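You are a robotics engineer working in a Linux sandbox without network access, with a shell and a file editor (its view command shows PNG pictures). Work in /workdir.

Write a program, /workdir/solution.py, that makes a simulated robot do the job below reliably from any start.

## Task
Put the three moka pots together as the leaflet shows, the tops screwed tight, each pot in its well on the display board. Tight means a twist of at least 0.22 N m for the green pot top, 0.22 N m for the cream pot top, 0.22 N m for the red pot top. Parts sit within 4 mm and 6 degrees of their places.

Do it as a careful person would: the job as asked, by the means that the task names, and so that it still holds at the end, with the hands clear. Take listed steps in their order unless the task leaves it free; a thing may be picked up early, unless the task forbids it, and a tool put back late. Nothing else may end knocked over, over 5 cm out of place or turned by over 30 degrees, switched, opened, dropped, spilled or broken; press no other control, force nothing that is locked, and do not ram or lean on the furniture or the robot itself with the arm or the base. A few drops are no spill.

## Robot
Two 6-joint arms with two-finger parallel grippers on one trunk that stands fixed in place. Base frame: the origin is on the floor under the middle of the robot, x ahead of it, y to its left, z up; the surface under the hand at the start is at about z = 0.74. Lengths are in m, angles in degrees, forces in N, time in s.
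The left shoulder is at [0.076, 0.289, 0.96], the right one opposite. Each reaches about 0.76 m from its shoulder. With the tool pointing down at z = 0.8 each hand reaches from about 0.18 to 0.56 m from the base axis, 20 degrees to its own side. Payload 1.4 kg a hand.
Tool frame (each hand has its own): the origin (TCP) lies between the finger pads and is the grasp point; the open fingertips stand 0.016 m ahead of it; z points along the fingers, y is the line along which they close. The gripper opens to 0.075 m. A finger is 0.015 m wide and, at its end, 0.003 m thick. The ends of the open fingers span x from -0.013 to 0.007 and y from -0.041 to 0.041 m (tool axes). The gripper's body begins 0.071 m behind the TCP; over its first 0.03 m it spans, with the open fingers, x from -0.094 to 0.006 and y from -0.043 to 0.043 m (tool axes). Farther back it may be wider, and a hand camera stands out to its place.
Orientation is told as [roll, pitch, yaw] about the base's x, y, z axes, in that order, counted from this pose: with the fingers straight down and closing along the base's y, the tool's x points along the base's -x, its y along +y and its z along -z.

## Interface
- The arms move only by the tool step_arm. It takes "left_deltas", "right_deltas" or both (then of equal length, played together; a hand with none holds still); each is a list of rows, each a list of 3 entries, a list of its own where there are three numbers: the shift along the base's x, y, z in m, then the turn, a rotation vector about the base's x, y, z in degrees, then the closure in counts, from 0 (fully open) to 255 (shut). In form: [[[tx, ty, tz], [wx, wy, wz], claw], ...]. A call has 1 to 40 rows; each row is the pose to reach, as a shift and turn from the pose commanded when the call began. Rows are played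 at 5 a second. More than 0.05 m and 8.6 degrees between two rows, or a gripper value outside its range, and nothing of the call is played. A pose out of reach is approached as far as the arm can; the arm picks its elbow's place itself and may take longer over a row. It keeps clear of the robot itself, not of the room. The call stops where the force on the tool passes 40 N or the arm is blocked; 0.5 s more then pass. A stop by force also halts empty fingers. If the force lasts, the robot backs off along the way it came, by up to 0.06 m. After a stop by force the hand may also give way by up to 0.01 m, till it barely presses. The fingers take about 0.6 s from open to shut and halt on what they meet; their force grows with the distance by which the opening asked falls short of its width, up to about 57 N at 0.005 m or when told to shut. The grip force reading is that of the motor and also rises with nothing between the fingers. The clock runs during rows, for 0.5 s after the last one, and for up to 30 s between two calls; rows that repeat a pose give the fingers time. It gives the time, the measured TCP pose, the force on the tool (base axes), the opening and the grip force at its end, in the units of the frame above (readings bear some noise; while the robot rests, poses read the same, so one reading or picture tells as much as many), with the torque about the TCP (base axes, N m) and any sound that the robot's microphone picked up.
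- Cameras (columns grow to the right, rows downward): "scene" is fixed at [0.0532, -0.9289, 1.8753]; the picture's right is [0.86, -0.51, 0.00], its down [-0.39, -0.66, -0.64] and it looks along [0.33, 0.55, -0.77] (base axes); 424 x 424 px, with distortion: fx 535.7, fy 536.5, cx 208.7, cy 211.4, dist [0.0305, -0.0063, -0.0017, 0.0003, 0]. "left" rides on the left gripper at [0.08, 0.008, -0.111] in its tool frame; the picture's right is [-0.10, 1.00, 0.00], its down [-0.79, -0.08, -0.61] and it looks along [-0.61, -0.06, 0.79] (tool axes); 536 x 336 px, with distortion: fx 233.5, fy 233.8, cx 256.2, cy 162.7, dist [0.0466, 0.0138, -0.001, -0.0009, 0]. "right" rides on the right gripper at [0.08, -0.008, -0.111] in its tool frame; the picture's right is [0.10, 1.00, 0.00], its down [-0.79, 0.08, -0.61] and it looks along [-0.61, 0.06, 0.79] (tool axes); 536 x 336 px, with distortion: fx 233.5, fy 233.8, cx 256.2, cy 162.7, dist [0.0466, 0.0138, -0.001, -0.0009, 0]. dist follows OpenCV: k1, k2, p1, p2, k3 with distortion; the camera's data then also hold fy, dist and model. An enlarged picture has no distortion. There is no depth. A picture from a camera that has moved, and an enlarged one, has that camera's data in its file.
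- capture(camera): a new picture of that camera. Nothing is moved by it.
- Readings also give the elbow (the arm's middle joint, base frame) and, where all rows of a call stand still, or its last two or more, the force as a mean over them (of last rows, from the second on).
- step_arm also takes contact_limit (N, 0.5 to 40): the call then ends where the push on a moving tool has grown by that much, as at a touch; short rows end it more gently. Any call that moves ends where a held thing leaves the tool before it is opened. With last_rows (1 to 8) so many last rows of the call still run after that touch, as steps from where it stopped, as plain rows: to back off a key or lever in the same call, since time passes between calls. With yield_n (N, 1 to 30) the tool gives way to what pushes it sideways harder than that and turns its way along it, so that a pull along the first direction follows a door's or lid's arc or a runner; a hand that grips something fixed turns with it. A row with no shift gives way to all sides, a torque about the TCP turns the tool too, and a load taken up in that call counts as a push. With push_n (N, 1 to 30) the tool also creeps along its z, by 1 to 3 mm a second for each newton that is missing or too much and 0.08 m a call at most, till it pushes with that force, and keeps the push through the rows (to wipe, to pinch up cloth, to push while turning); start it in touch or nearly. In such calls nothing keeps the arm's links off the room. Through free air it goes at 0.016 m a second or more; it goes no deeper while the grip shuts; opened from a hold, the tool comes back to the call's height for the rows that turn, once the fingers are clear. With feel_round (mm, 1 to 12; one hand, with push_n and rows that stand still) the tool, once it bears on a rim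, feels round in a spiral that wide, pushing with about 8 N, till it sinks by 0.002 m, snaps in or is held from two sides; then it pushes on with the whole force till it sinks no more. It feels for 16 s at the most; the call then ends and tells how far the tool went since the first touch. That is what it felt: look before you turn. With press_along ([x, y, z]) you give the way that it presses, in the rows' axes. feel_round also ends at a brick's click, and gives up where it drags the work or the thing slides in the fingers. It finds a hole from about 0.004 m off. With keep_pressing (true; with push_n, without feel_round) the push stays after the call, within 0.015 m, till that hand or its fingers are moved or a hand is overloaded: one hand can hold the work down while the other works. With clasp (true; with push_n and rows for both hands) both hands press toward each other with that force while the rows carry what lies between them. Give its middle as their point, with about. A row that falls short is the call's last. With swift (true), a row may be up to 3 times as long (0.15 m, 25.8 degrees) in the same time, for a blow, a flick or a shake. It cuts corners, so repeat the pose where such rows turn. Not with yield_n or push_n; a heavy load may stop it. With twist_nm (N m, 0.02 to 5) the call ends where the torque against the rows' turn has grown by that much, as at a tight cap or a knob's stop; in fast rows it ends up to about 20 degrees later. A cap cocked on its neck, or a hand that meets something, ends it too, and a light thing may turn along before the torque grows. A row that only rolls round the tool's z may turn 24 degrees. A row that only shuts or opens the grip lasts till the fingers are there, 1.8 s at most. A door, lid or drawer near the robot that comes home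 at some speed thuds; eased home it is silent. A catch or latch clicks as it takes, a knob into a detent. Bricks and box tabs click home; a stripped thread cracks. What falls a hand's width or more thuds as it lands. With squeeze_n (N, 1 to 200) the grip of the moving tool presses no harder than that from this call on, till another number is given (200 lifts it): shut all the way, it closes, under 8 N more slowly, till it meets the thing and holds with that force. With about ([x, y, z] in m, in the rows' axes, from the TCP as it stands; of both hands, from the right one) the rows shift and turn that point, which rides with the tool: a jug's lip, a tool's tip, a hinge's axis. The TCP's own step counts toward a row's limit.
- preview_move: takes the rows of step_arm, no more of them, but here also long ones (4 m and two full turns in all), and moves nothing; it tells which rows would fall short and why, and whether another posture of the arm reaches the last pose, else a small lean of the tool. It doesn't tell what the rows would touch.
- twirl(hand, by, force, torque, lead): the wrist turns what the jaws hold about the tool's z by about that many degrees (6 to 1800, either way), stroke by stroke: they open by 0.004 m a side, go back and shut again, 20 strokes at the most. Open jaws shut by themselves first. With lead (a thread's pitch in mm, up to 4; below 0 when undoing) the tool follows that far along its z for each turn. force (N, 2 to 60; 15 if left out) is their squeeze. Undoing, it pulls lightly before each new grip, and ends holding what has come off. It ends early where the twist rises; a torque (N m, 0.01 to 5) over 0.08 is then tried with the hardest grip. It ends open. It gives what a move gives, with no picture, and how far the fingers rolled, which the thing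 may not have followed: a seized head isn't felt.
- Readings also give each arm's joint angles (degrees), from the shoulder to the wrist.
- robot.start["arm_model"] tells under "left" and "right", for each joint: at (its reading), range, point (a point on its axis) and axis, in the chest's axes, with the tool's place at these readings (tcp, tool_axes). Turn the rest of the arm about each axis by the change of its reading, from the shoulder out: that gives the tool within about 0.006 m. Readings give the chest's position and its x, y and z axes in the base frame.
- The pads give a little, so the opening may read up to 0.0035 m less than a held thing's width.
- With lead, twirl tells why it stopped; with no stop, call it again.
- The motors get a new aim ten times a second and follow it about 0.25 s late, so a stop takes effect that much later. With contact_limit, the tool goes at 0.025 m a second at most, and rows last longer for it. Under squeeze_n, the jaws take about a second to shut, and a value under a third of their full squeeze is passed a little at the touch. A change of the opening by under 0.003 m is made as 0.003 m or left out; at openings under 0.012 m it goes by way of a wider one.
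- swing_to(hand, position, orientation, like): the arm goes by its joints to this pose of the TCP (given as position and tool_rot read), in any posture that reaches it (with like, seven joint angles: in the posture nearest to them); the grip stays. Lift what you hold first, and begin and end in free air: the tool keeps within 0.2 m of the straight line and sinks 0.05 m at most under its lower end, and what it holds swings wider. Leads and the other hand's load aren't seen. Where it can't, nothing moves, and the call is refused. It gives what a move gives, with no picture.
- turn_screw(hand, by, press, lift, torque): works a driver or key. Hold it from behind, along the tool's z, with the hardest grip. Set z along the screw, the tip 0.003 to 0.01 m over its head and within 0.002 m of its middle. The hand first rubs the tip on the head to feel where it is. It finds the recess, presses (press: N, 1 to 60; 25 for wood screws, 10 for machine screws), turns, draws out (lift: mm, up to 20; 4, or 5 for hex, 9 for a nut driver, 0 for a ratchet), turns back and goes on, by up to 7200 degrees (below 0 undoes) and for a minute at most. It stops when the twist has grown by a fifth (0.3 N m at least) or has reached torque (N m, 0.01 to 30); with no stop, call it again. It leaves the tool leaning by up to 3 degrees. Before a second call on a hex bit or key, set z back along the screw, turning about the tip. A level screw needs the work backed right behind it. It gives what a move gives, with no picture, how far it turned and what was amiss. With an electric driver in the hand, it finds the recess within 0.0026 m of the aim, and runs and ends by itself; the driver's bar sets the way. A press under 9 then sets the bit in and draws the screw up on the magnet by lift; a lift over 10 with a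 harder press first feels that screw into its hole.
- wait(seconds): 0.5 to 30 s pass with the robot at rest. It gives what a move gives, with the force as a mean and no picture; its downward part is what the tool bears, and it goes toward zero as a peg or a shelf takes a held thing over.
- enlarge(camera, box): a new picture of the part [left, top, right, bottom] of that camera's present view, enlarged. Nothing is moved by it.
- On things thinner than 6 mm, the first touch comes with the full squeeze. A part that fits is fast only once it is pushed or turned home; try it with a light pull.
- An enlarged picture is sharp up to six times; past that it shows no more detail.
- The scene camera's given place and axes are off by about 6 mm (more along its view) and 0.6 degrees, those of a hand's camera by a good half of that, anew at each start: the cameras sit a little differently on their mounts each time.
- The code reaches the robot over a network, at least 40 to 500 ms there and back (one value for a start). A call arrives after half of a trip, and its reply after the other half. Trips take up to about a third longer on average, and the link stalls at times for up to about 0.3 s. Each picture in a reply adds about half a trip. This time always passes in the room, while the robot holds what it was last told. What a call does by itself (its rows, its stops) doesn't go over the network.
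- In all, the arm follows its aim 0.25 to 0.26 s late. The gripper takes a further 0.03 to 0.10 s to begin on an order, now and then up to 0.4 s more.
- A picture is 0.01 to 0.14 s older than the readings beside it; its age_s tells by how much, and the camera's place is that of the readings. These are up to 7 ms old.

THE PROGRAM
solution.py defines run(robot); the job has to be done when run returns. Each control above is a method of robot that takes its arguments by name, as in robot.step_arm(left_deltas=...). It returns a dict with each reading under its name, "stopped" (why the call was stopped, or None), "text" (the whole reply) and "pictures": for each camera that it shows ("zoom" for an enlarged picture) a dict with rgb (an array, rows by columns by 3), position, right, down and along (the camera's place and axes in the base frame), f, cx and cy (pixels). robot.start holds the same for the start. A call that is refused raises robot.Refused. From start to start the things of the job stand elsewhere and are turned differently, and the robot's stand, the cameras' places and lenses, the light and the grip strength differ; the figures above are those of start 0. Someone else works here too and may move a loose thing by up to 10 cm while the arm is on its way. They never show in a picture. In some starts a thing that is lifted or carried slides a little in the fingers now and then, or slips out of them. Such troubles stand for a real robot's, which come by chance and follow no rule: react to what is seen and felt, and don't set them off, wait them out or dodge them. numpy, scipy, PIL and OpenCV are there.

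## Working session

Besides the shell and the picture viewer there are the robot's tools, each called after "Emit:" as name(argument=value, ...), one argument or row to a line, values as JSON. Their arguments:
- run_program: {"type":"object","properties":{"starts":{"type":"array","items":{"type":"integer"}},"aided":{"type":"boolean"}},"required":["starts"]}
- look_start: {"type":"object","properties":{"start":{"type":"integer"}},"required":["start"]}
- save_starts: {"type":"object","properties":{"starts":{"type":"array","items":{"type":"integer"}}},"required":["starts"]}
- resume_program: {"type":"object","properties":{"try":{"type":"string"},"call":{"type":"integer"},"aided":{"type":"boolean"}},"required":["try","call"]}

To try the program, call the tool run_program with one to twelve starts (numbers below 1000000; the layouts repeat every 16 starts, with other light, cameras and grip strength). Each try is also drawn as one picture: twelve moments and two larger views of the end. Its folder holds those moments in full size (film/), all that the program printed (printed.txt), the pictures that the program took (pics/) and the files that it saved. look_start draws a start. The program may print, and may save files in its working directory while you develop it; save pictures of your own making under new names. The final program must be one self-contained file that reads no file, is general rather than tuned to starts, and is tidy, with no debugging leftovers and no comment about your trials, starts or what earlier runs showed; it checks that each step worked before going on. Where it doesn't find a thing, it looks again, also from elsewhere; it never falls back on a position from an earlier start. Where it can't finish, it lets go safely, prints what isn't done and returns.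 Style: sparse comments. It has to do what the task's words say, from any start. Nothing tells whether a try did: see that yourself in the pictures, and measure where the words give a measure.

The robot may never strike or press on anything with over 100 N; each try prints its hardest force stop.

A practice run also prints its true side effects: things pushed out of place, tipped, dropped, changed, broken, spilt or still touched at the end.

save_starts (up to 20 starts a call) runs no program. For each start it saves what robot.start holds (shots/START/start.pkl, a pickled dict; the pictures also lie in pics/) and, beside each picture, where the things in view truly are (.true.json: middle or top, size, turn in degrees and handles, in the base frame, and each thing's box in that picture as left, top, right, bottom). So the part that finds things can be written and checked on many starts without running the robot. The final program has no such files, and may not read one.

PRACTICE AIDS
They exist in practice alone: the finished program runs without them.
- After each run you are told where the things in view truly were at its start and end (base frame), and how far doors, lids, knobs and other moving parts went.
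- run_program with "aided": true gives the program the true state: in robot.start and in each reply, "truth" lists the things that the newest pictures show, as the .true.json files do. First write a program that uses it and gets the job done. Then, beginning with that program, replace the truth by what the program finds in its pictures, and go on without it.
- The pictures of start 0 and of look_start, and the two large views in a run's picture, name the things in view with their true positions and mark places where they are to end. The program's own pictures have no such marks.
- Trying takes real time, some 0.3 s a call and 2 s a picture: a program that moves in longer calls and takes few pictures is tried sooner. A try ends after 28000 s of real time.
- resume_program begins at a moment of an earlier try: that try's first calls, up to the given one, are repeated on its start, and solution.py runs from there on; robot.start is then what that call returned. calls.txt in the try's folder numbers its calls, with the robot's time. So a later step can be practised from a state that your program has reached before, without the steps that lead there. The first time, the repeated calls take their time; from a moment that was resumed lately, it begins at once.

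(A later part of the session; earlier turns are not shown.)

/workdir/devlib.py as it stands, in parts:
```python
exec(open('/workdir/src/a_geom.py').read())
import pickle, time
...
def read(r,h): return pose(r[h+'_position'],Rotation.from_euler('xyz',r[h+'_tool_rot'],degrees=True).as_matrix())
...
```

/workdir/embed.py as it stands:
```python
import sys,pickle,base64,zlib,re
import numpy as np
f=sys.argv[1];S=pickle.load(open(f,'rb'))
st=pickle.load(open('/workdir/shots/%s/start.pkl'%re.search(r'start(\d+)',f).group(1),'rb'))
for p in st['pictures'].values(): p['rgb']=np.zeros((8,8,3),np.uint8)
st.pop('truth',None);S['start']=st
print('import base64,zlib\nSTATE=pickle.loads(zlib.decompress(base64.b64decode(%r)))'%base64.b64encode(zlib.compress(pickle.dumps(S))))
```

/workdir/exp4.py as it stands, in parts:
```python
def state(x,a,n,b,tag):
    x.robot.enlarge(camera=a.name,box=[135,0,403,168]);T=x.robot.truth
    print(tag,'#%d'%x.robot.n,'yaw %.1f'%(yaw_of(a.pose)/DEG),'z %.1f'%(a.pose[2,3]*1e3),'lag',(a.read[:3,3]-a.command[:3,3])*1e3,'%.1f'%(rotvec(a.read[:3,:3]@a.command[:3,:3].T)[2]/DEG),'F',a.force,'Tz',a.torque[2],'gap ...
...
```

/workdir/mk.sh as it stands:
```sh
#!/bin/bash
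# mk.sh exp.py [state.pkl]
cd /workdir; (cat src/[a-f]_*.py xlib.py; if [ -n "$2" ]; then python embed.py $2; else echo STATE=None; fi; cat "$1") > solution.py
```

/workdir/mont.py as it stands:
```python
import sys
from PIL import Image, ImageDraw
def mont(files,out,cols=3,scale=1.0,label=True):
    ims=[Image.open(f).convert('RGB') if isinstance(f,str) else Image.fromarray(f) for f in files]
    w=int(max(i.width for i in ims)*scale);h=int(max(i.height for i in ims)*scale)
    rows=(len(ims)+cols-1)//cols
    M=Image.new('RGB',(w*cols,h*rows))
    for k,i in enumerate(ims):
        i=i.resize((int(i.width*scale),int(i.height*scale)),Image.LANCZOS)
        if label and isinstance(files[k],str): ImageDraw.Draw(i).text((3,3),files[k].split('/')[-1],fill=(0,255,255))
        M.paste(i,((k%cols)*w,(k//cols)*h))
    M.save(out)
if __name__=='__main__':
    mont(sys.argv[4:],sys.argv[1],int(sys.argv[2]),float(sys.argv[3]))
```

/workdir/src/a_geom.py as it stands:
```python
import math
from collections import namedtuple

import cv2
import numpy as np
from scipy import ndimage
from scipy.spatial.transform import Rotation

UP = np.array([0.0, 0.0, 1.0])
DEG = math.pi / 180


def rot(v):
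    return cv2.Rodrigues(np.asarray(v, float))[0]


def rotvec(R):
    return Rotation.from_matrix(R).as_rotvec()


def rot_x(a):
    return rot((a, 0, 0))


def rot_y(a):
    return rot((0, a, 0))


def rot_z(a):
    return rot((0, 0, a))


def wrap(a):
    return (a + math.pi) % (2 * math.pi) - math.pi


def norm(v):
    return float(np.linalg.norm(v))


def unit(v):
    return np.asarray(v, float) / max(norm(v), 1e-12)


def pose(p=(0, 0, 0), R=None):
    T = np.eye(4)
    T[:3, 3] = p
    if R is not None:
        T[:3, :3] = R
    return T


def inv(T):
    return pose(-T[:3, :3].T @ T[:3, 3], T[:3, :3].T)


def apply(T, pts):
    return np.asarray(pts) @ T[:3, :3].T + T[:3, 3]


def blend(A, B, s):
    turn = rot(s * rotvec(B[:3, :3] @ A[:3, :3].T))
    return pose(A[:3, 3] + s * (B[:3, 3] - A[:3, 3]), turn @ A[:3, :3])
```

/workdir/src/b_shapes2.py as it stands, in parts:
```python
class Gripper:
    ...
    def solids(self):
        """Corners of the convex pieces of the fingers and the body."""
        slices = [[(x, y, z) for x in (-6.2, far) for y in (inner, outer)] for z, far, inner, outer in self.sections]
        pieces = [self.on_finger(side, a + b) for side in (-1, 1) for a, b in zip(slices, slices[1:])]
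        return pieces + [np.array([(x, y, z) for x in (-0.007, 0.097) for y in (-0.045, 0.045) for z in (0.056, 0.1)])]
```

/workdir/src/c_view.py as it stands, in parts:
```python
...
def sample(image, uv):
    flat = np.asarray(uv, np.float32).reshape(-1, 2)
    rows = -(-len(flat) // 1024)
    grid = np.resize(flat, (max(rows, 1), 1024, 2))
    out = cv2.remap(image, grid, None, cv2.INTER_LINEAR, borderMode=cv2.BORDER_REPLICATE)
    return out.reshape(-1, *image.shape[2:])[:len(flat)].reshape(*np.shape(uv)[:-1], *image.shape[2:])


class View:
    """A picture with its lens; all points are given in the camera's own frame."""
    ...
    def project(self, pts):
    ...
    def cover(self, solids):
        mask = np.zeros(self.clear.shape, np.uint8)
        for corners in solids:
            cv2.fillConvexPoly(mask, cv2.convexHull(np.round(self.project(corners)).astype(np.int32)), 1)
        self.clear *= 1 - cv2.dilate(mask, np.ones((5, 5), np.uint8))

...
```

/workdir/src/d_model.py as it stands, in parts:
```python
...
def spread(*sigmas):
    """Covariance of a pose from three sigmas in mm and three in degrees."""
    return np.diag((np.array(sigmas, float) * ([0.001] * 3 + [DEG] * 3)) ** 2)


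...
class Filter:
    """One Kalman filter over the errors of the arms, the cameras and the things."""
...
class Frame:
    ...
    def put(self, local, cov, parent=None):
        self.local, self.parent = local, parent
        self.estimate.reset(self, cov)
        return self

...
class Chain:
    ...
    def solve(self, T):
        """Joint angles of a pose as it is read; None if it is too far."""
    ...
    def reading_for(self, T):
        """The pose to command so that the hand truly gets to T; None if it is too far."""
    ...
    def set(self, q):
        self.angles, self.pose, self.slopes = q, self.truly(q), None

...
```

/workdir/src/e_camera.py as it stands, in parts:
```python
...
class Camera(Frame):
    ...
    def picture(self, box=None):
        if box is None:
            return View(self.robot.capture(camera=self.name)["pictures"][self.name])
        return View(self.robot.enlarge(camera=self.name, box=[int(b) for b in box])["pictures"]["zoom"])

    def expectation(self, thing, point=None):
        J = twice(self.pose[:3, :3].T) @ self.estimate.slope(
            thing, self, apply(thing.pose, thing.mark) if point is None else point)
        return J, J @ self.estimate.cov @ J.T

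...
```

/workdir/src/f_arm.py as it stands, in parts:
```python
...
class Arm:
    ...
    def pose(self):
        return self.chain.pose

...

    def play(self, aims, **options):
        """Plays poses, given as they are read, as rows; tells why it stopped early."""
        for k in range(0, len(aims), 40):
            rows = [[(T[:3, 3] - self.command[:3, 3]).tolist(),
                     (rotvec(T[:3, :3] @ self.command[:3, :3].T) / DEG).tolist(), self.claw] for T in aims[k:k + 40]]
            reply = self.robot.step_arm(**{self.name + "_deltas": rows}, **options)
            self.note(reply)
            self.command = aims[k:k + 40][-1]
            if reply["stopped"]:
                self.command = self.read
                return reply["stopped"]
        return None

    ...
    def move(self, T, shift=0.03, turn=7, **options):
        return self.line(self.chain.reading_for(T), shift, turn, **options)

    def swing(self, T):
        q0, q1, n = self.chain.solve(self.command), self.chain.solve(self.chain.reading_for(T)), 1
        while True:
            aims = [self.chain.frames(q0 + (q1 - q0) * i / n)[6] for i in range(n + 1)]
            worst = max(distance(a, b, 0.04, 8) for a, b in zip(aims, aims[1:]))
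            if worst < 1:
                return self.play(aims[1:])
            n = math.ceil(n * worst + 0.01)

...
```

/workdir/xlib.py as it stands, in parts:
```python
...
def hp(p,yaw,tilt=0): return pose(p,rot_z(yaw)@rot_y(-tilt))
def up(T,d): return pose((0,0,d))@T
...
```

```bash
cd /workdir/runs/003_start0/pics && rm -f /workdir/tmp/a.png; python /workdir/mont.py /workdir/tmp/a.png 3 1.2 00[1-5]_zoom.png
```

```text
Traceback (most recent call last):
  File "/workdir/mont.py", line 14, in <module>
    mont(sys.argv[4:],sys.argv[1],int(sys.argv[2]),float(sys.argv[3]))
    ~~~~^^^^^^^^^^^^^^^^^^^^^^^^^^^^^^^^^^^^^^^^^^^^^^^^^^^^^^^^^^^^^^
  File "/workdir/mont.py", line 4, in mont
    ims=[Image.open(f).convert('RGB') if isinstance(f,str) else Image.fromarray(f) for f in files]
         ~~~~~~~~~~^^^
FileNotFoundError: [Errno 2] No such file or directory: '00[1-5]_zoom.png'
```

View /workdir/tmp/a.png

```text
The path /workdir/tmp/a.png does not exist. Please provide a valid path.
```

```bash
cd /workdir/runs/002_start9/pics && rm -f /workdir/tmp/a.png; python /workdir/mont.py /workdir/tmp/a.png 3 1.2 00[1-5]_zoom.png
```

```text
(no output)
```

View /workdir/tmp/a.png

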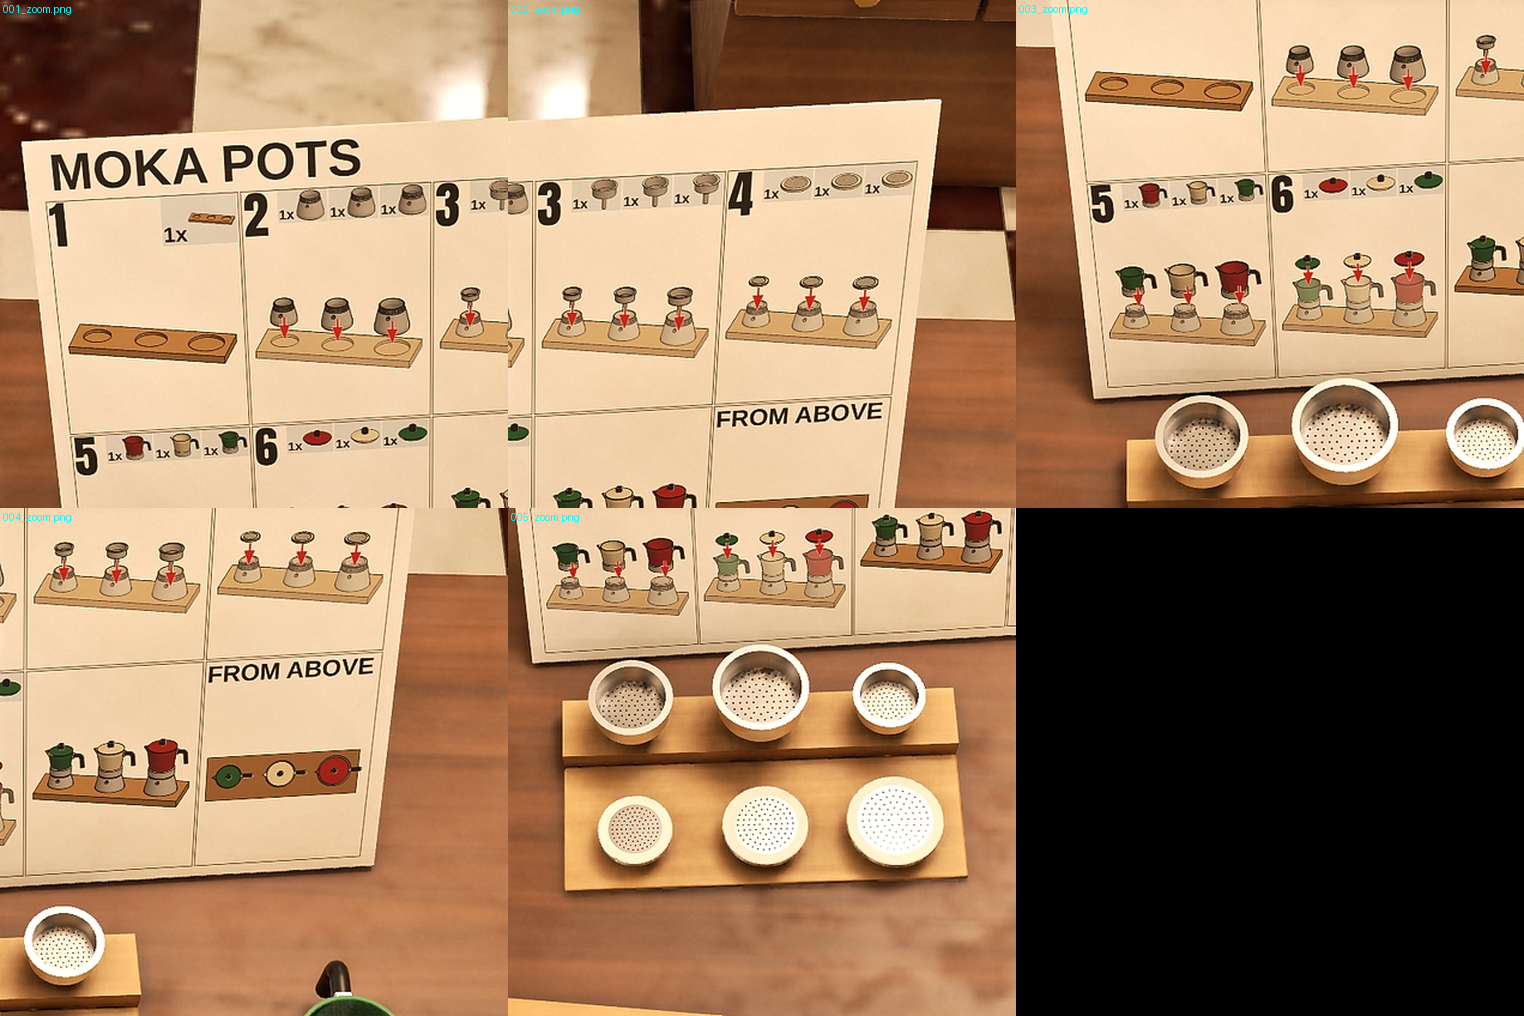

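```bash
cd /workdir
python - <<'E'
import json,glob,pickle
names=set()
for k in range(16):
    out={}
    for f in glob.glob(f'shots/{k}/pics/*.true.json'):
        for t in json.load(open(f))['things']:
            names.add(t['name'])
            if not any(w in t['name'] for w in ('boiler','funnel','plate','pot top','lid')): out[t['name'].split()[-1]]=(t['centre'][:2],t['yaw'])+((t['size'],) if k==0 else ())
    print(k,out)
print(names)
E
```

```text
0 {'board': ([0.355, -0.156], -93.0, [0.38, 0.12, 0.019])}
1 {'board': ([0.323, -0.068], -92.0)}
2 {'board': ([0.275, -0.024], -97.0)}
3 {'board': ([0.358, -0.087], -92.0)}
4 {'board': ([0.304, -0.147], -91.0)}
5 {'board': ([0.335, -0.109], -85.0)}
6 {'board': ([0.338, -0.11], -89.0)}
7 {'board': ([0.275, -0.072], -94.0)}
8 {'board': ([0.291, -0.014], -87.0)}
9 {'board': ([0.247, 0.083], -93.0)}
10 {'board': ([0.316, -0.137], 93.0)}
11 {'board': ([0.337, -0.049], -85.0)}
12 {'board': ([0.249, 0.039], -88.0)}
13 {'board': ([0.304, -0.13], -92.0)}
14 {'board': ([0.334, 0.032], -87.0)}
15 {'board': ([0.346, 0.034], -88.0)}
{'medium coffee funnel', 'small filter plate', 'beech display board', 'green pot top', 'medium boiler', 'cream pot lid', 'small coffee funnel', 'green pot lid', 'large coffee funnel', 'large filter plate', 'red pot top', 'large boiler', 'small boiler', 'red pot lid', 'medium filter plate', 'cream pot top'}
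```

```bash
cd /workdir && python - <<'E'
import pickle
import numpy as np
for k in range(16):
    p=pickle.load(open(f'shots/{k}/start.pkl','rb'))['pictures']['scene'];print(k,np.round(p['position'],2),round(p['f']))
D=pickle.load(open('runs/005_start1/data.pkl','rb'))
for d in D[:4]: print(d['cam'],d['box'],{k:v for k,v in d['pic'].items() if k!='rgb'})
E
rm -f tmp/a.png; python mont.py tmp/a.png 4 0.9 shots/{1,2,3,4,9,10,12,14}/pics/000_scene.png
```

```text
0 [ 0.05 -0.93  1.88] 536
1 [0.18 0.66 1.47] 444
2 [-0.02 -0.74  1.46] 386
3 [-0.4   0.72  2.17] 572
4 [-0.44 -0.99  1.62] 522
5 [-0.22 -1.07  1.54] 556
6 [ 0.02 -1.13  1.65] 572
7 [0.09 0.05 1.9 ] 333
8 [ 0.14 -0.07  1.86] 392
9 [-0.05 -0.02  1.8 ] 401
10 [ 0.25 -0.92  1.39] 482
11 [-0.07 -0.27  2.16] 550
12 [0.1  0.8  1.59] 420
13 [ 0.12 -0.6   1.71] 371
14 [-0.05 -0.67  1.95] 572
15 [ 0.18 -0.53  1.66] 362
scene None {'position': array([0.1839, 0.6621, 1.4723]), 'right': array([-0.9125, -0.4091,  0.    ]), 'down': array([-0.2998,  0.6687, -0.6804]), 'along': array([ 0.2784, -0.6209, -0.7328]), 'f': 444.4, 'cx': 208.7, 'cy': 211.4, 'fy': 445.1, 'dist': array([ 0.0305, -0.0063, -0.0017,  0.0003,  0.    ]), 'model': 'radial', 'age_s': 0.102}
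scene [221, 190, 305, 274] {'position': array([0.1839, 0.6621, 1.4723]), 'right': array([-0.9125, -0.4091,  0.    ]), 'down': array([-0.2998,  0.6687, -0.6804]), 'along': array([ 0.2784, -0.6209, -0.7328]), 'f': 2245.5, 'cx': -62.1, 'cy': 107.8, 'age_s': 0.088}
scene [244, 156, 322, 233] {'position': array([0.1839, 0.6621, 1.4723]), 'right': array([-0.9125, -0.4091,  0.    ]), 'down': array([-0.2998,  0.6687, -0.6804]), 'along': array([ 0.2784, -0.6209, -0.7328]), 'f': 2421.3, 'cx': -192.2, 'cy': 303.5, 'age_s': 0.075}
scene [265, 127, 336, 198] {'position': array([0.1839, 0.6621, 1.4723]), 'right': array([-0.9125, -0.4091,  0.    ]), 'down': array([-0.2998,  0.6687, -0.6804]), 'along': array([ 0.2784, -0.6209, -0.7328]), 'f': 2660.1, 'cx': -336.1, 'cy': 503.2, 'age_s': 0.094}
```

View /workdir/tmp/a.png

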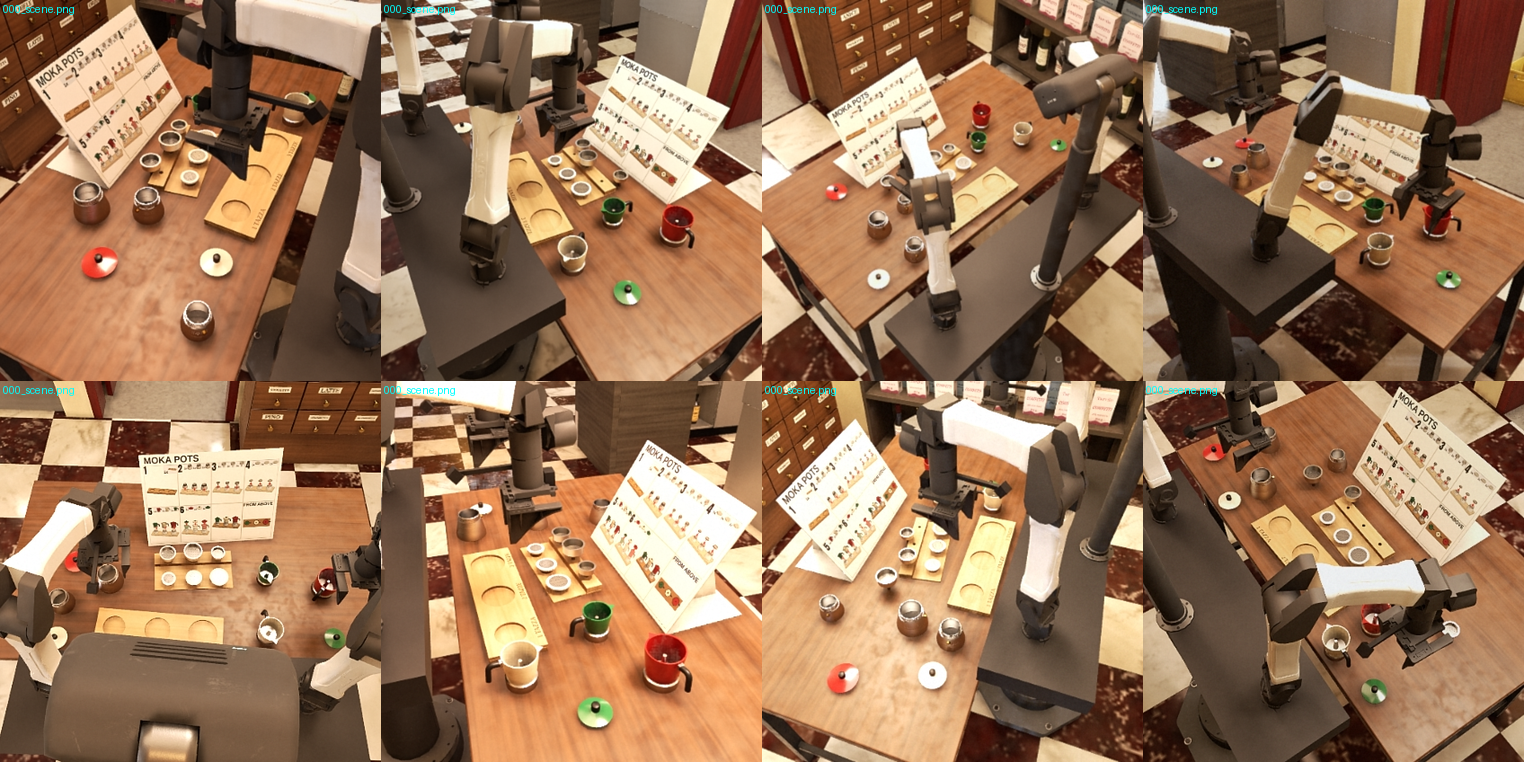

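```bash
cd /workdir && python - <<'E'
s=open('src/e_camera.py').read()
s=s.replace('''    def expectation(self''','''    def mosaic(self, area):
        """One sharp picture of the points of an area, put together from enlarged ones."""
        whole = self.picture()
        seen = apply(inv(whole.given), area)
        uv = whole.project(seen)
        uv = uv[((uv > 0) & (uv < whole.size - 1)).all(1)]
        zoom = float(np.clip(np.median(seen[:, 2]) / whole.focal[0] / 0.0008, 2, 5))
        low, side = np.floor(uv.min(0)), int(whole.size.min() / zoom)
        size = tuple(int(n) for n in (uv.max(0) - low) * zoom)
        f, centre = whole.focal[0] * zoom, (whole.centre - low) * zoom
        total = np.zeros((*size[::-1], 4), np.float32)
        for cell in np.unique((uv - low) // (side - 8), axis=0):
            corner = np.clip(low + cell * (side - 8) - 4, 0, whole.size - side)
            tile = self.picture([*corner, *(corner + side)])
            fade = np.minimum(cv2.distanceTransform(tile.clear.astype(np.uint8), cv2.DIST_C, 3), 12)[..., None]
            scale = f / tile.focal[0]
            warp = np.column_stack([scale * np.eye(2), centre - scale * tile.centre])
            total += cv2.warpAffine(np.dstack([tile.rgb * fade, fade]), warp, size)
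        right, down, along, position = whole.given[:3].T
        view = View({"rgb": total[..., :3] / np.maximum(total[..., 3:], 1e-3), "f": f, "cx": centre[0] + 0.5,
                     "cy": centre[1] + 0.5, "right": right, "down": down, "along": along, "position": position})
        view.clear *= total[..., 3] > 3
        return view

    def expectation(self''')
open('src/e_camera.py','w').write(s)
s=open('src/f_arm.py').read()
s=s.replace('''    def play(self, aims''','''    def solids(self, q=None):
        """Corners of boxes round the arm's links."""
        frames = self.chain.frames(self.chain.angles if q is None else q)
        joints = [self.chain.base - 0.05 * UP] + [T[:3, 3] for T in frames[1:5]]
        links = [np.vstack([a + 0.04 * CUBE, b + 0.04 * CUBE]) for a, b in zip(joints, joints[1:])]
        hand = [(0.045, 0, 0.1) + CUBE * (0.06, 0.065, 0.115), (-0.05, 0, 0.122) + CUBE * (0.06, 0.03, 0.025)]
        return links + [apply(frames[6], corners) for corners in hand]

    def play(self, aims''')
s=s.replace('''    def swing(self, T):
        q0, q1, n = self.chain.solve(self.command), self.chain.solve(self.chain.reading_for(T)), 1
''','''    def swing(self, T):
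        return self.bend(self.chain.solve(self.chain.reading_for(T)))

    def bend(self, q1):
        q0, n = self.chain.solve(self.command), 1
''')
open('src/f_arm.py','w').write(s)
s=open('src/a_geom.py').read()
s=s.replace("DEG = math.pi / 180\n","DEG = math.pi / 180\nCUBE = np.array([(x, y, z) for x in (-1, 1) for y in (-1, 1) for z in (-1, 1)], float)\n")
open('src/a_geom.py','w').write(s)
E
cat > exp_survey.py <<'E'
TABLE=.74
AREA=np.array([(x,y,TABLE+z) for x in np.arange(.16,.82,.02) for y in np.arange(-.72,.72,.02) for z in (0,.07)])
def pack(v):
    r,d,a,p=v.given[:3].T
    return dict(rgb=np.clip(v.rgb+.5,0,255).astype(np.uint8),f=v.focal[0],fy=v.focal[1],cx=v.centre[0]+.5,cy=v.centre[1]+.5,dist=v.dist,right=r,down=d,along=a,position=p,clear=v.clear>.5)
def run(robot):
    E=Filter();arms=[Arm(robot,E,'left'),Arm(robot,E,'right')];v0=View(robot.start['pictures']['scene'])
    sc=Camera(E,robot,'scene').put(v0.given,spread(6,6,6,.5,.5,.5));out=dict(hand=[],start={k:v for k,v in robot.start.items()})
    for a in arms:
        def hidden(q):
            v=View(robot.start['pictures']['scene']);v.cover([apply(inv(v.given),c) for c in a.solids(q)])
            return -sample(v.clear,v.project(apply(inv(v.given),AREA))).sum()+10*abs(q[0])
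        q=min((np.radians([s*a.side,-15,25,-10,0,0]) for s in (50,80,110,135)),key=hidden)
        a.move(up(a.pose,1.0-a.pose[2,3]));print(q[0]/DEG,a.bend(q))
    out['q']=[a.chain.angles for a in arms]
    out['whole']=pack(sc.picture());out['mosaic']=pack(sc.mosaic(AREA))
    for a in arms:
        q0=a.chain.angles
        for s,r,t in ((45,.24,8),(15,.33,28),(-30,.33,28),(-45,.27,5)):
            y=s*a.side*DEG;st=a.swing(hp(a.chain.base+rot_z(y)@(r,0,.03),y,t*DEG))
            if st: print(st)
            out['hand'].append((a.name,a.gap,pack(a.camera.picture())))
        a.bend(q0)
    pickle.dump(out,open('survey.pkl','wb'))
E
./mk.sh exp_survey.py
```

```text
(no output)
```

Emit:
run_program(
  starts=[16,17,18,19,20,21,22,23],
)

```text
start 16: the program ran to its end; ended at 35 s after 40 calls; force stops 0; side effects: none; picture: runs/016_start16/film.png
truly, at the start (base frame, m): beech display board middle [0.355, -0.156, 0.749], turned -93.0 degrees; small boiler middle [0.558, 0.042, 0.766], turned -31.0 degrees; small coffee funnel middle [0.638, -0.257, 0.762], turned -94.0 degrees; small filter plate middle [0.484, -0.089, 0.762], turned -87.0 degrees; green pot lid middle [0.403, -0.566, 0.754], turned 165.0 degrees; medium boiler middle [0.327, 0.13, 0.77], turned -156.0 degrees; medium coffee funnel middle [0.485, 0.139, 0.766], turned -80.0 degrees; medium filter plate middle [0.489, -0.169, 0.762], turned -87.0 degrees; cream pot lid middle [0.36, 0.243, 0.754], turned -81.0 degrees; large boiler middle [0.697, 0.085, 0.774], turned 73.0 degrees; large coffee funnel middle [0.563, -0.164, 0.776], turned -87.0 degrees; large filter plate middle [0.494, -0.249, 0.762], turned -87.0 degrees; red pot lid middle [0.571, 0.239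, 0.754], turned -96.0 degrees; green pot top middle [0.576, -0.369, 0.773], turned -26.0 degrees; cream pot top middle [0.396, -0.447, 0.777], turned -156.0 degrees; red pot top middle [0.54, -0.53, 0.781], turned 58.0 degrees
truly, at the end (base frame, m): beech display board middle [0.355, -0.156, 0.749], turned -93.0 degrees; small boiler middle [0.558, 0.042, 0.766], turned -31.0 degrees; small coffee funnel middle [0.638, -0.257, 0.762], turned -94.0 degrees; small filter plate middle [0.484, -0.089, 0.762], turned -87.0 degrees; green pot lid middle [0.403, -0.566, 0.754], turned 165.0 degrees; medium boiler middle [0.327, 0.13, 0.77], turned -156.0 degrees; medium coffee funnel middle [0.485, 0.139, 0.766], turned -80.0 degrees; medium filter plate middle [0.489, -0.169, 0.762], turned -87.0 degrees; cream pot lid middle [0.36, 0.243, 0.754], turned -81.0 degrees; large boiler middle [0.697, 0.085, 0.774], turned 73.0 degrees; large coffee funnel middle [0.563, -0.164, 0.776], turned -87.0 degrees; large filter plate middle [0.494, -0.249, 0.762], turned -87.0 degrees; red pot lid middle [0.571, 0.239, 0.754], turned -96.0 degrees; green pot top middle [0.576, -0.369, 0.773], turned -26.0 degrees; cream pot top middle [0.396, -0.447, 0.777], turned -156.0 degrees; red pot top middle [0.54, -0.53, 0.781], turned 58.0 degrees
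50.0 None
-110.0 None

start 17: the program ran to its end; ended at 33 s after 39 calls; force stops 0; side effects: none; picture: runs/016_start17/film.png
truly, at the start (base frame, m): beech display board middle [0.323, -0.068, 0.749], turned -92.0 degrees; small boiler middle [0.308, 0.346, 0.766], turned -130.0 degrees; small coffee funnel middle [0.57, -0.132, 0.768], turned -81.0 degrees; small filter plate middle [0.473, 0.015, 0.762], turned -81.0 degrees; green pot lid middle [0.293, -0.462, 0.754], turned 10.0 degrees; medium boiler middle [0.521, 0.142, 0.77], turned 164.0 degrees; medium coffee funnel middle [0.573, 0.027, 0.766], turned -81.0 degrees; medium filter plate middle [0.485, -0.064, 0.762], turned -81.0 degrees; cream pot lid middle [0.326, 0.207, 0.754], turned 99.0 degrees; large boiler middle [0.644, 0.191, 0.774], turned 92.0 degrees; large coffee funnel middle [0.558, -0.053, 0.776], turned -81.0 degrees; large filter plate middle [0.497, -0.143, 0.762], turned -81.0 degrees; red pot lid middle [0.548, 0.307, 0.754], turned 36.0 degrees; green pot top middle [0.561, -0.25, 0.773], turned -7.0 degrees; cream pot top middle [0.313, -0.339, 0.777], turned 9.0 degrees; red pot top middle [0.518, -0.401, 0.781], turned -128.0 degrees
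truly, at the end (base frame, m): beech display board middle [0.323, -0.068, 0.749], turned -92.0 degrees; small boiler middle [0.308, 0.346, 0.766], turned -130.0 degrees; small coffee funnel middle [0.57, -0.132, 0.768], turned -81.0 degrees; small filter plate middle [0.473, 0.015, 0.762], turned -81.0 degrees; green pot lid middle [0.293, -0.462, 0.754], turned 10.0 degrees; medium boiler middle [0.521, 0.142, 0.77], turned 164.0 degrees; medium coffee funnel middle [0.573, 0.027, 0.766], turned -81.0 degrees; medium filter plate middle [0.485, -0.064, 0.762], turned -81.0 degrees; cream pot lid middle [0.326, 0.207, 0.754], turned 99.0 degrees; large boiler middle [0.644, 0.191, 0.774], turned 92.0 degrees; large coffee funnel middle [0.558, -0.053, 0.776], turned -81.0 degrees; large filter plate middle [0.497, -0.143, 0.762], turned -81.0 degrees; red pot lid middle [0.548, 0.307, 0.754], turned 36.0 degrees; green pot top middle [0.561, -0.25, 0.773], turned -7.0 degrees; cream pot top middle [0.313, -0.339, 0.777], turned 9.0 degrees; red pot top middle [0.518, -0.401, 0.781], turned -128.0 degrees
50.0 None
-80.0 None

start 18: the program ran to its end; ended at 37 s after 41 calls; force stops 0; side effects: none; picture: runs/016_start18/film.png
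truly, at the start (base frame, m): beech display board middle [0.275, -0.024, 0.749], turned -97.0 degrees; small boiler middle [0.52, 0.265, 0.766], turned -147.0 degrees; small coffee funnel middle [0.532, -0.128, 0.762], turned -98.0 degrees; small filter plate middle [0.411, 0.06, 0.762], turned -90.0 degrees; green pot lid middle [0.323, -0.436, 0.754], turned 123.0 degrees; medium boiler middle [0.241, 0.288, 0.77], turned 76.0 degrees; medium coffee funnel middle [0.519, 0.06, 0.766], turned -94.0 degrees; medium filter plate middle [0.411, -0.02, 0.762], turned -90.0 degrees; cream pot lid middle [0.22, 0.428, 0.754], turned 100.0 degrees; large boiler middle [0.372, 0.302, 0.774], turned -81.0 degrees; large coffee funnel middle [0.485, -0.02, 0.776], turned -90.0 degrees; large filter plate middle [0.411, -0.1, 0.762], turned -90.0 degrees; red pot lid middle [0.354, 0.427, 0.754], turned -122.0 degrees; green pot top middle [0.435, -0.24, 0.773], turned -4.0 degrees; cream pot top middle [0.264, -0.3, 0.777], turned 34.0 degrees; red pot top middle [0.526, -0.374, 0.781], turned -99.0 degrees
truly, at the end (base frame, m): beech display board middle [0.275, -0.024, 0.749], turned -97.0 degrees; small boiler middle [0.52, 0.265, 0.766], turned -147.0 degrees; small coffee funnel middle [0.532, -0.128, 0.762], turned -98.0 degrees; small filter plate middle [0.411, 0.06, 0.762], turned -90.0 degrees; green pot lid middle [0.323, -0.436, 0.754], turned 123.0 degrees; medium boiler middle [0.241, 0.288, 0.77], turned 76.0 degrees; medium coffee funnel middle [0.519, 0.06, 0.766], turned -94.0 degrees; medium filter plate middle [0.411, -0.02, 0.762], turned -90.0 degrees; cream pot lid middle [0.22, 0.428, 0.754], turned 100.0 degrees; large boiler middle [0.372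, 0.302, 0.774], turned -81.0 degrees; large coffee funnel middle [0.485, -0.02, 0.776], turned -90.0 degrees; large filter plate middle [0.411, -0.1, 0.762], turned -90.0 degrees; red pot lid middle [0.354, 0.427, 0.754], turned -122.0 degrees; green pot top middle [0.435, -0.24, 0.773], turned -4.0 degrees; cream pot top middle [0.264, -0.3, 0.777], turned 34.0 degrees; red pot top middle [0.526, -0.374, 0.781], turned -99.0 degrees
110.0 None
-110.0 None

start 19: the program ran to its end; ended at 34 s after 34 calls; force stops 0; side effects: none; picture: runs/016_start19/film.png
truly, at the start (base frame, m): beech display board middle [0.358, -0.087, 0.749], turned -92.0 degrees; small boiler middle [0.502, 0.079, 0.766], turned -117.0 degrees; small coffee funnel middle [0.576, -0.196, 0.768], turned -87.0 degrees; small filter plate middle [0.494, -0.04, 0.762], turned -87.0 degrees; green pot lid middle [0.33, -0.544, 0.754], turned 102.0 degrees; medium boiler middle [0.335, 0.179, 0.77], turned -117.0 degrees; medium coffee funnel middle [0.604, 0.072, 0.766], turned -59.0 degrees; medium filter plate middle [0.498, -0.12, 0.762], turned -87.0 degrees; cream pot lid middle [0.339, 0.326, 0.754], turned 18.0 degrees; large boiler middle [0.49, 0.205, 0.774], turned -99.0 degrees; large coffee funnel middle [0.572, -0.117, 0.776], turned -87.0 degrees; large filter plate middle [0.502, -0.2, 0.762], turned -87.0 degrees; red pot lid middle [0.722, 0.218, 0.754], turned 93.0 degrees; green pot top middle [0.541, -0.306, 0.773], turned 0.0 degrees; cream pot top middle [0.445, -0.466, 0.777], turned -79.0 degrees; red pot top middle [0.627, -0.415, 0.781], turned -33.0 degrees
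truly, at the end (base frame, m): beech display board middle [0.358, -0.087, 0.749], turned -92.0 degrees; small boiler middle [0.502, 0.079, 0.766], turned -117.0 degrees; small coffee funnel middle [0.576, -0.196, 0.768], turned -87.0 degrees; small filter plate middle [0.494, -0.04, 0.762], turned -87.0 degrees; green pot lid middle [0.33, -0.544, 0.754], turned 102.0 degrees; medium boiler middle [0.335, 0.179, 0.77], turned -117.0 degrees; medium coffee funnel middle [0.604, 0.072, 0.766], turned -59.0 degrees; medium filter plate middle [0.498, -0.12, 0.762], turned -87.0 degrees; cream pot lid middle [0.339, 0.326, 0.754], turned 18.0 degrees; large boiler middle [0.49, 0.205, 0.774], turned -99.0 degrees; large coffee funnel middle [0.572, -0.117, 0.776], turned -87.0 degrees; large filter plate middle [0.502, -0.2, 0.762], turned -87.0 degrees; red pot lid middle [0.722, 0.218, 0.754], turned 93.0 degrees; green pot top middle [0.541, -0.306, 0.773], turned 0.0 degrees; cream pot top middle [0.445, -0.466, 0.777], turned -79.0 degrees; red pot top middle [0.627, -0.415, 0.781], turned -33.0 degrees
110.0 None
-80.0 None

start 20: the program ran to its end; ended at 48 s after 41 calls; force stops 0; side effects: none; picture: runs/016_start20/film.png
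truly, at the start (base frame, m): beech display board middle [0.304, -0.147, 0.749], turned -91.0 degrees; small boiler middle [0.521, 0.077, 0.766], turned -86.0 degrees; small coffee funnel middle [0.535, -0.191, 0.768], turned -92.0 degrees; small filter plate middle [0.467, -0.029, 0.762], turned -92.0 degrees; green pot lid middle [0.396, -0.614, 0.754], turned -80.0 degrees; medium boiler middle [0.299, 0.13, 0.77], turned -48.0 degrees; medium coffee funnel middle [0.541, -0.031, 0.772], turned -92.0 degrees; medium filter plate middle [0.464, -0.109, 0.762], turned -92.0 degrees; cream pot lid middle [0.305, 0.3, 0.754], turned -180.0 degrees; large boiler middle [0.421, 0.189, 0.774], turned -88.0 degrees; large coffee funnel middle [0.538, -0.111, 0.776], turned -92.0 degrees; large filter plate middle [0.461, -0.189, 0.762], turned -92.0 degrees; red pot lid middle [0.472, 0.331, 0.754], turned 97.0 degrees; green pot top middle [0.462, -0.324, 0.773], turned -32.0 degrees; cream pot top middle [0.315, -0.439, 0.777], turned 168.0 degrees; red pot top middle [0.535, -0.494, 0.781], turned -71.0 degrees
truly, at the end (base frame, m): beech display board middle [0.304, -0.147, 0.749], turned -91.0 degrees; small boiler middle [0.521, 0.077, 0.766], turned -86.0 degrees; small coffee funnel middle [0.535, -0.191, 0.768], turned -92.0 degrees; small filter plate middle [0.467, -0.029, 0.762], turned -92.0 degrees; green pot lid middle [0.396, -0.614, 0.754], turned -80.0 degrees; medium boiler middle [0.299, 0.13, 0.77], turned -48.0 degrees; medium coffee funnel middle [0.541, -0.031, 0.772], turned -92.0 degrees; medium filter plate middle [0.464, -0.109, 0.762], turned -92.0 degrees; cream pot lid middle [0.305, 0.3, 0.754], turned -180.0 degrees; large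 boiler middle [0.421, 0.189, 0.774], turned -88.0 degrees; large coffee funnel middle [0.538, -0.111, 0.776], turned -92.0 degrees; large filter plate middle [0.461, -0.189, 0.762], turned -92.0 degrees; red pot lid middle [0.472, 0.331, 0.754], turned 97.0 degrees; green pot top middle [0.462, -0.324, 0.773], turned -32.0 degrees; cream pot top middle [0.315, -0.439, 0.777], turned 168.0 degrees; red pot top middle [0.535, -0.494, 0.781], turned -71.0 degrees
110.0 None
-110.0 None

start 21: the program ran to its end; ended at 55 s after 38 calls; force stops 0; side effects: none; picture: runs/016_start21/film.png
truly, at the start (base frame, m): beech display board middle [0.335, -0.11, 0.749], turned -85.0 degrees; small boiler middle [0.465, 0.115, 0.766], turned -94.0 degrees; small coffee funnel middle [0.562, -0.204, 0.762], turned -66.0 degrees; small filter plate middle [0.461, -0.04, 0.762], turned -90.0 degrees; green pot lid middle [0.283, -0.395, 0.754], turned -14.0 degrees; medium boiler middle [0.306, 0.158, 0.77], turned -88.0 degrees; medium coffee funnel middle [0.562, -0.096, 0.766], turned -107.0 degrees; medium filter plate middle [0.461, -0.12, 0.762], turned -90.0 degrees; cream pot lid middle [0.301, 0.278, 0.754], turned -52.0 degrees; large boiler middle [0.432, 0.234, 0.774], turned 164.0 degrees; large coffee funnel middle [0.575, 0.161, 0.77], turned 96.0 degrees; large filter plate middle [0.461, -0.2, 0.762], turned -90.0 degrees; red pot lid middle [0.574, 0.328, 0.754], turned 96.0 degrees; green pot top middle [0.535, -0.319, 0.773], turned -51.0 degrees; cream pot top middle [0.401, -0.441, 0.777], turned 65.0 degrees; red pot top middle [0.547, -0.458, 0.781], turned -94.0 degrees
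truly, at the end (base frame, m): beech display board middle [0.335, -0.11, 0.749], turned -85.0 degrees; small boiler middle [0.465, 0.115, 0.766], turned -94.0 degrees; small coffee funnel middle [0.562, -0.204, 0.762], turned -66.0 degrees; small filter plate middle [0.461, -0.04, 0.762], turned -90.0 degrees; green pot lid middle [0.283, -0.395, 0.754], turned -14.0 degrees; medium boiler middle [0.306, 0.158, 0.77], turned -88.0 degrees; medium coffee funnel middle [0.562, -0.096, 0.766], turned -107.0 degrees; medium filter plate middle [0.461, -0.12, 0.762], turned -90.0 degrees; cream pot lid middle [0.301, 0.278, 0.754], turned -52.0 degrees; large boiler middle [0.432, 0.234, 0.774], turned 164.0 degrees; large coffee funnel middle [0.575, 0.161, 0.77], turned 96.0 degrees; large filter plate middle [0.461, -0.2, 0.762], turned -90.0 degrees; red pot lid middle [0.574, 0.328, 0.754], turned 96.0 degrees; green pot top middle [0.535, -0.319, 0.773], turned -51.0 degrees; cream pot top middle [0.401, -0.441, 0.777], turned 65.0 degrees; red pot top middle [0.547, -0.458, 0.781], turned -94.0 degrees
80.0 None
-135.0 None

start 22: the program ran to its end; ended at 34 s after 33 calls; force stops 0; side effects: none; picture: runs/016_start22/film.png
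truly, at the start (base frame, m): beech display board middle [0.338, -0.11, 0.749], turned -89.0 degrees; small boiler middle [0.457, 0.161, 0.766], turned 128.0 degrees; small coffee funnel middle [0.569, -0.225, 0.762], turned -39.0 degrees; small filter plate middle [0.461, -0.04, 0.762], turned -90.0 degrees; green pot lid middle [0.311, -0.55, 0.754], turned -67.0 degrees; medium boiler middle [0.341, 0.149, 0.77], turned -31.0 degrees; medium coffee funnel middle [0.572, -0.033, 0.766], turned -175.0 degrees; medium filter plate middle [0.461, -0.12, 0.762], turned -90.0 degrees; cream pot lid middle [0.348, 0.311, 0.754], turned 3.0 degrees; large boiler middle [0.631, 0.213, 0.774], turned 80.0 degrees; large coffee funnel middle [0.535, -0.12, 0.776], turned -90.0 degrees; large filter plate middle [0.461, -0.2, 0.762], turned -90.0 degrees; red pot lid middle [0.47, 0.303, 0.754], turned -66.0 degrees; green pot top middle [0.529, -0.336, 0.773], turned -4.0 degrees; cream pot top middle [0.329, -0.418, 0.777], turned 0.0 degrees; red pot top middle [0.455, -0.533, 0.781], turned 27.0 degrees
truly, at the end (base frame, m): beech display board middle [0.338, -0.11, 0.749], turned -89.0 degrees; small boiler middle [0.457, 0.161, 0.766], turned 128.0 degrees; small coffee funnel middle [0.569, -0.225, 0.762], turned -39.0 degrees; small filter plate middle [0.461, -0.04, 0.762], turned -90.0 degrees; green pot lid middle [0.311, -0.55, 0.754], turned -67.0 degrees; medium boiler middle [0.341, 0.149, 0.77], turned -31.0 degrees; medium coffee funnel middle [0.572, -0.033, 0.766], turned -175.0 degrees; medium filter plate middle [0.461, -0.12, 0.762], turned -90.0 degrees; cream pot lid middle [0.348, 0.311, 0.754], turned 3.0 degrees; large boiler middle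 [0.631, 0.213, 0.774], turned 80.0 degrees; large coffee funnel middle [0.535, -0.12, 0.776], turned -90.0 degrees; large filter plate middle [0.461, -0.2, 0.762], turned -90.0 degrees; red pot lid middle [0.47, 0.303, 0.754], turned -66.0 degrees; green pot top middle [0.529, -0.336, 0.773], turned -4.0 degrees; cream pot top middle [0.329, -0.418, 0.777], turned 0.0 degrees; red pot top middle [0.455, -0.533, 0.781], turned 27.0 degrees
50.0 None
-110.0 None

start 23: the program ran to its end; ended at 41 s after 36 calls; force stops 0; side effects: none; picture: runs/016_start23/film.png
truly, at the start (base frame, m): beech display board middle [0.275, -0.072, 0.749], turned -94.0 degrees; small boiler middle [0.43, 0.15, 0.766], turned -70.0 degrees; small coffee funnel middle [0.479, -0.171, 0.768], turned -99.0 degrees; small filter plate middle [0.431, -0.001, 0.762], turned -99.0 degrees; green pot lid middle [0.256, -0.494, 0.754], turned 106.0 degrees; medium boiler middle [0.344, 0.286, 0.77], turned 150.0 degrees; medium coffee funnel middle [0.536, 0.084, 0.766], turned 102.0 degrees; medium filter plate middle [0.418, -0.08, 0.762], turned -99.0 degrees; cream pot lid middle [0.301, 0.397, 0.754], turned 118.0 degrees; large boiler middle [0.473, 0.315, 0.774], turned 108.0 degrees; large coffee funnel middle [0.541, 0.167, 0.77], turned -164.0 degrees; large filter plate middle [0.406, -0.159, 0.762], turned -99.0 degrees; red pot lid middle [0.441, 0.436, 0.754], turned 72.0 degrees; green pot top middle [0.393, -0.517, 0.773], turned -111.0 degrees; cream pot top middle [0.308, -0.375, 0.777], turned -180.0 degrees; red pot top middle [0.465, -0.3, 0.781], turned -1.0 degrees
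truly, at the end (base frame, m): beech display board middle [0.275, -0.072, 0.749], turned -94.0 degrees; small boiler middle [0.43, 0.15, 0.766], turned -70.0 degrees; small coffee funnel middle [0.479, -0.171, 0.768], turned -99.0 degrees; small filter plate middle [0.431, -0.001, 0.762], turned -99.0 degrees; green pot lid middle [0.256, -0.494, 0.754], turned 106.0 degrees; medium boiler middle [0.344, 0.286, 0.77], turned 150.0 degrees; medium coffee funnel middle [0.536, 0.084, 0.766], turned 102.0 degrees; medium filter plate middle [0.418, -0.08, 0.762], turned -99.0 degrees; cream pot lid middle [0.301, 0.397, 0.754], turned 118.0 degrees; large boiler middle [0.473, 0.315, 0.774], turned 108.0 degrees; large coffee funnel middle [0.541, 0.167, 0.77], turned -164.0 degrees; large filter plate middle [0.406, -0.159, 0.762], turned -99.0 degrees; red pot lid middle [0.441, 0.436, 0.754], turned 72.0 degrees; green pot top middle [0.393, -0.517, 0.773], turned -111.0 degrees; cream pot top middle [0.308, -0.375, 0.777], turned -180.0 degrees; red pot top middle [0.465, -0.3, 0.781], turned -1.0 degrees
110.0 None
-110.0 None
```

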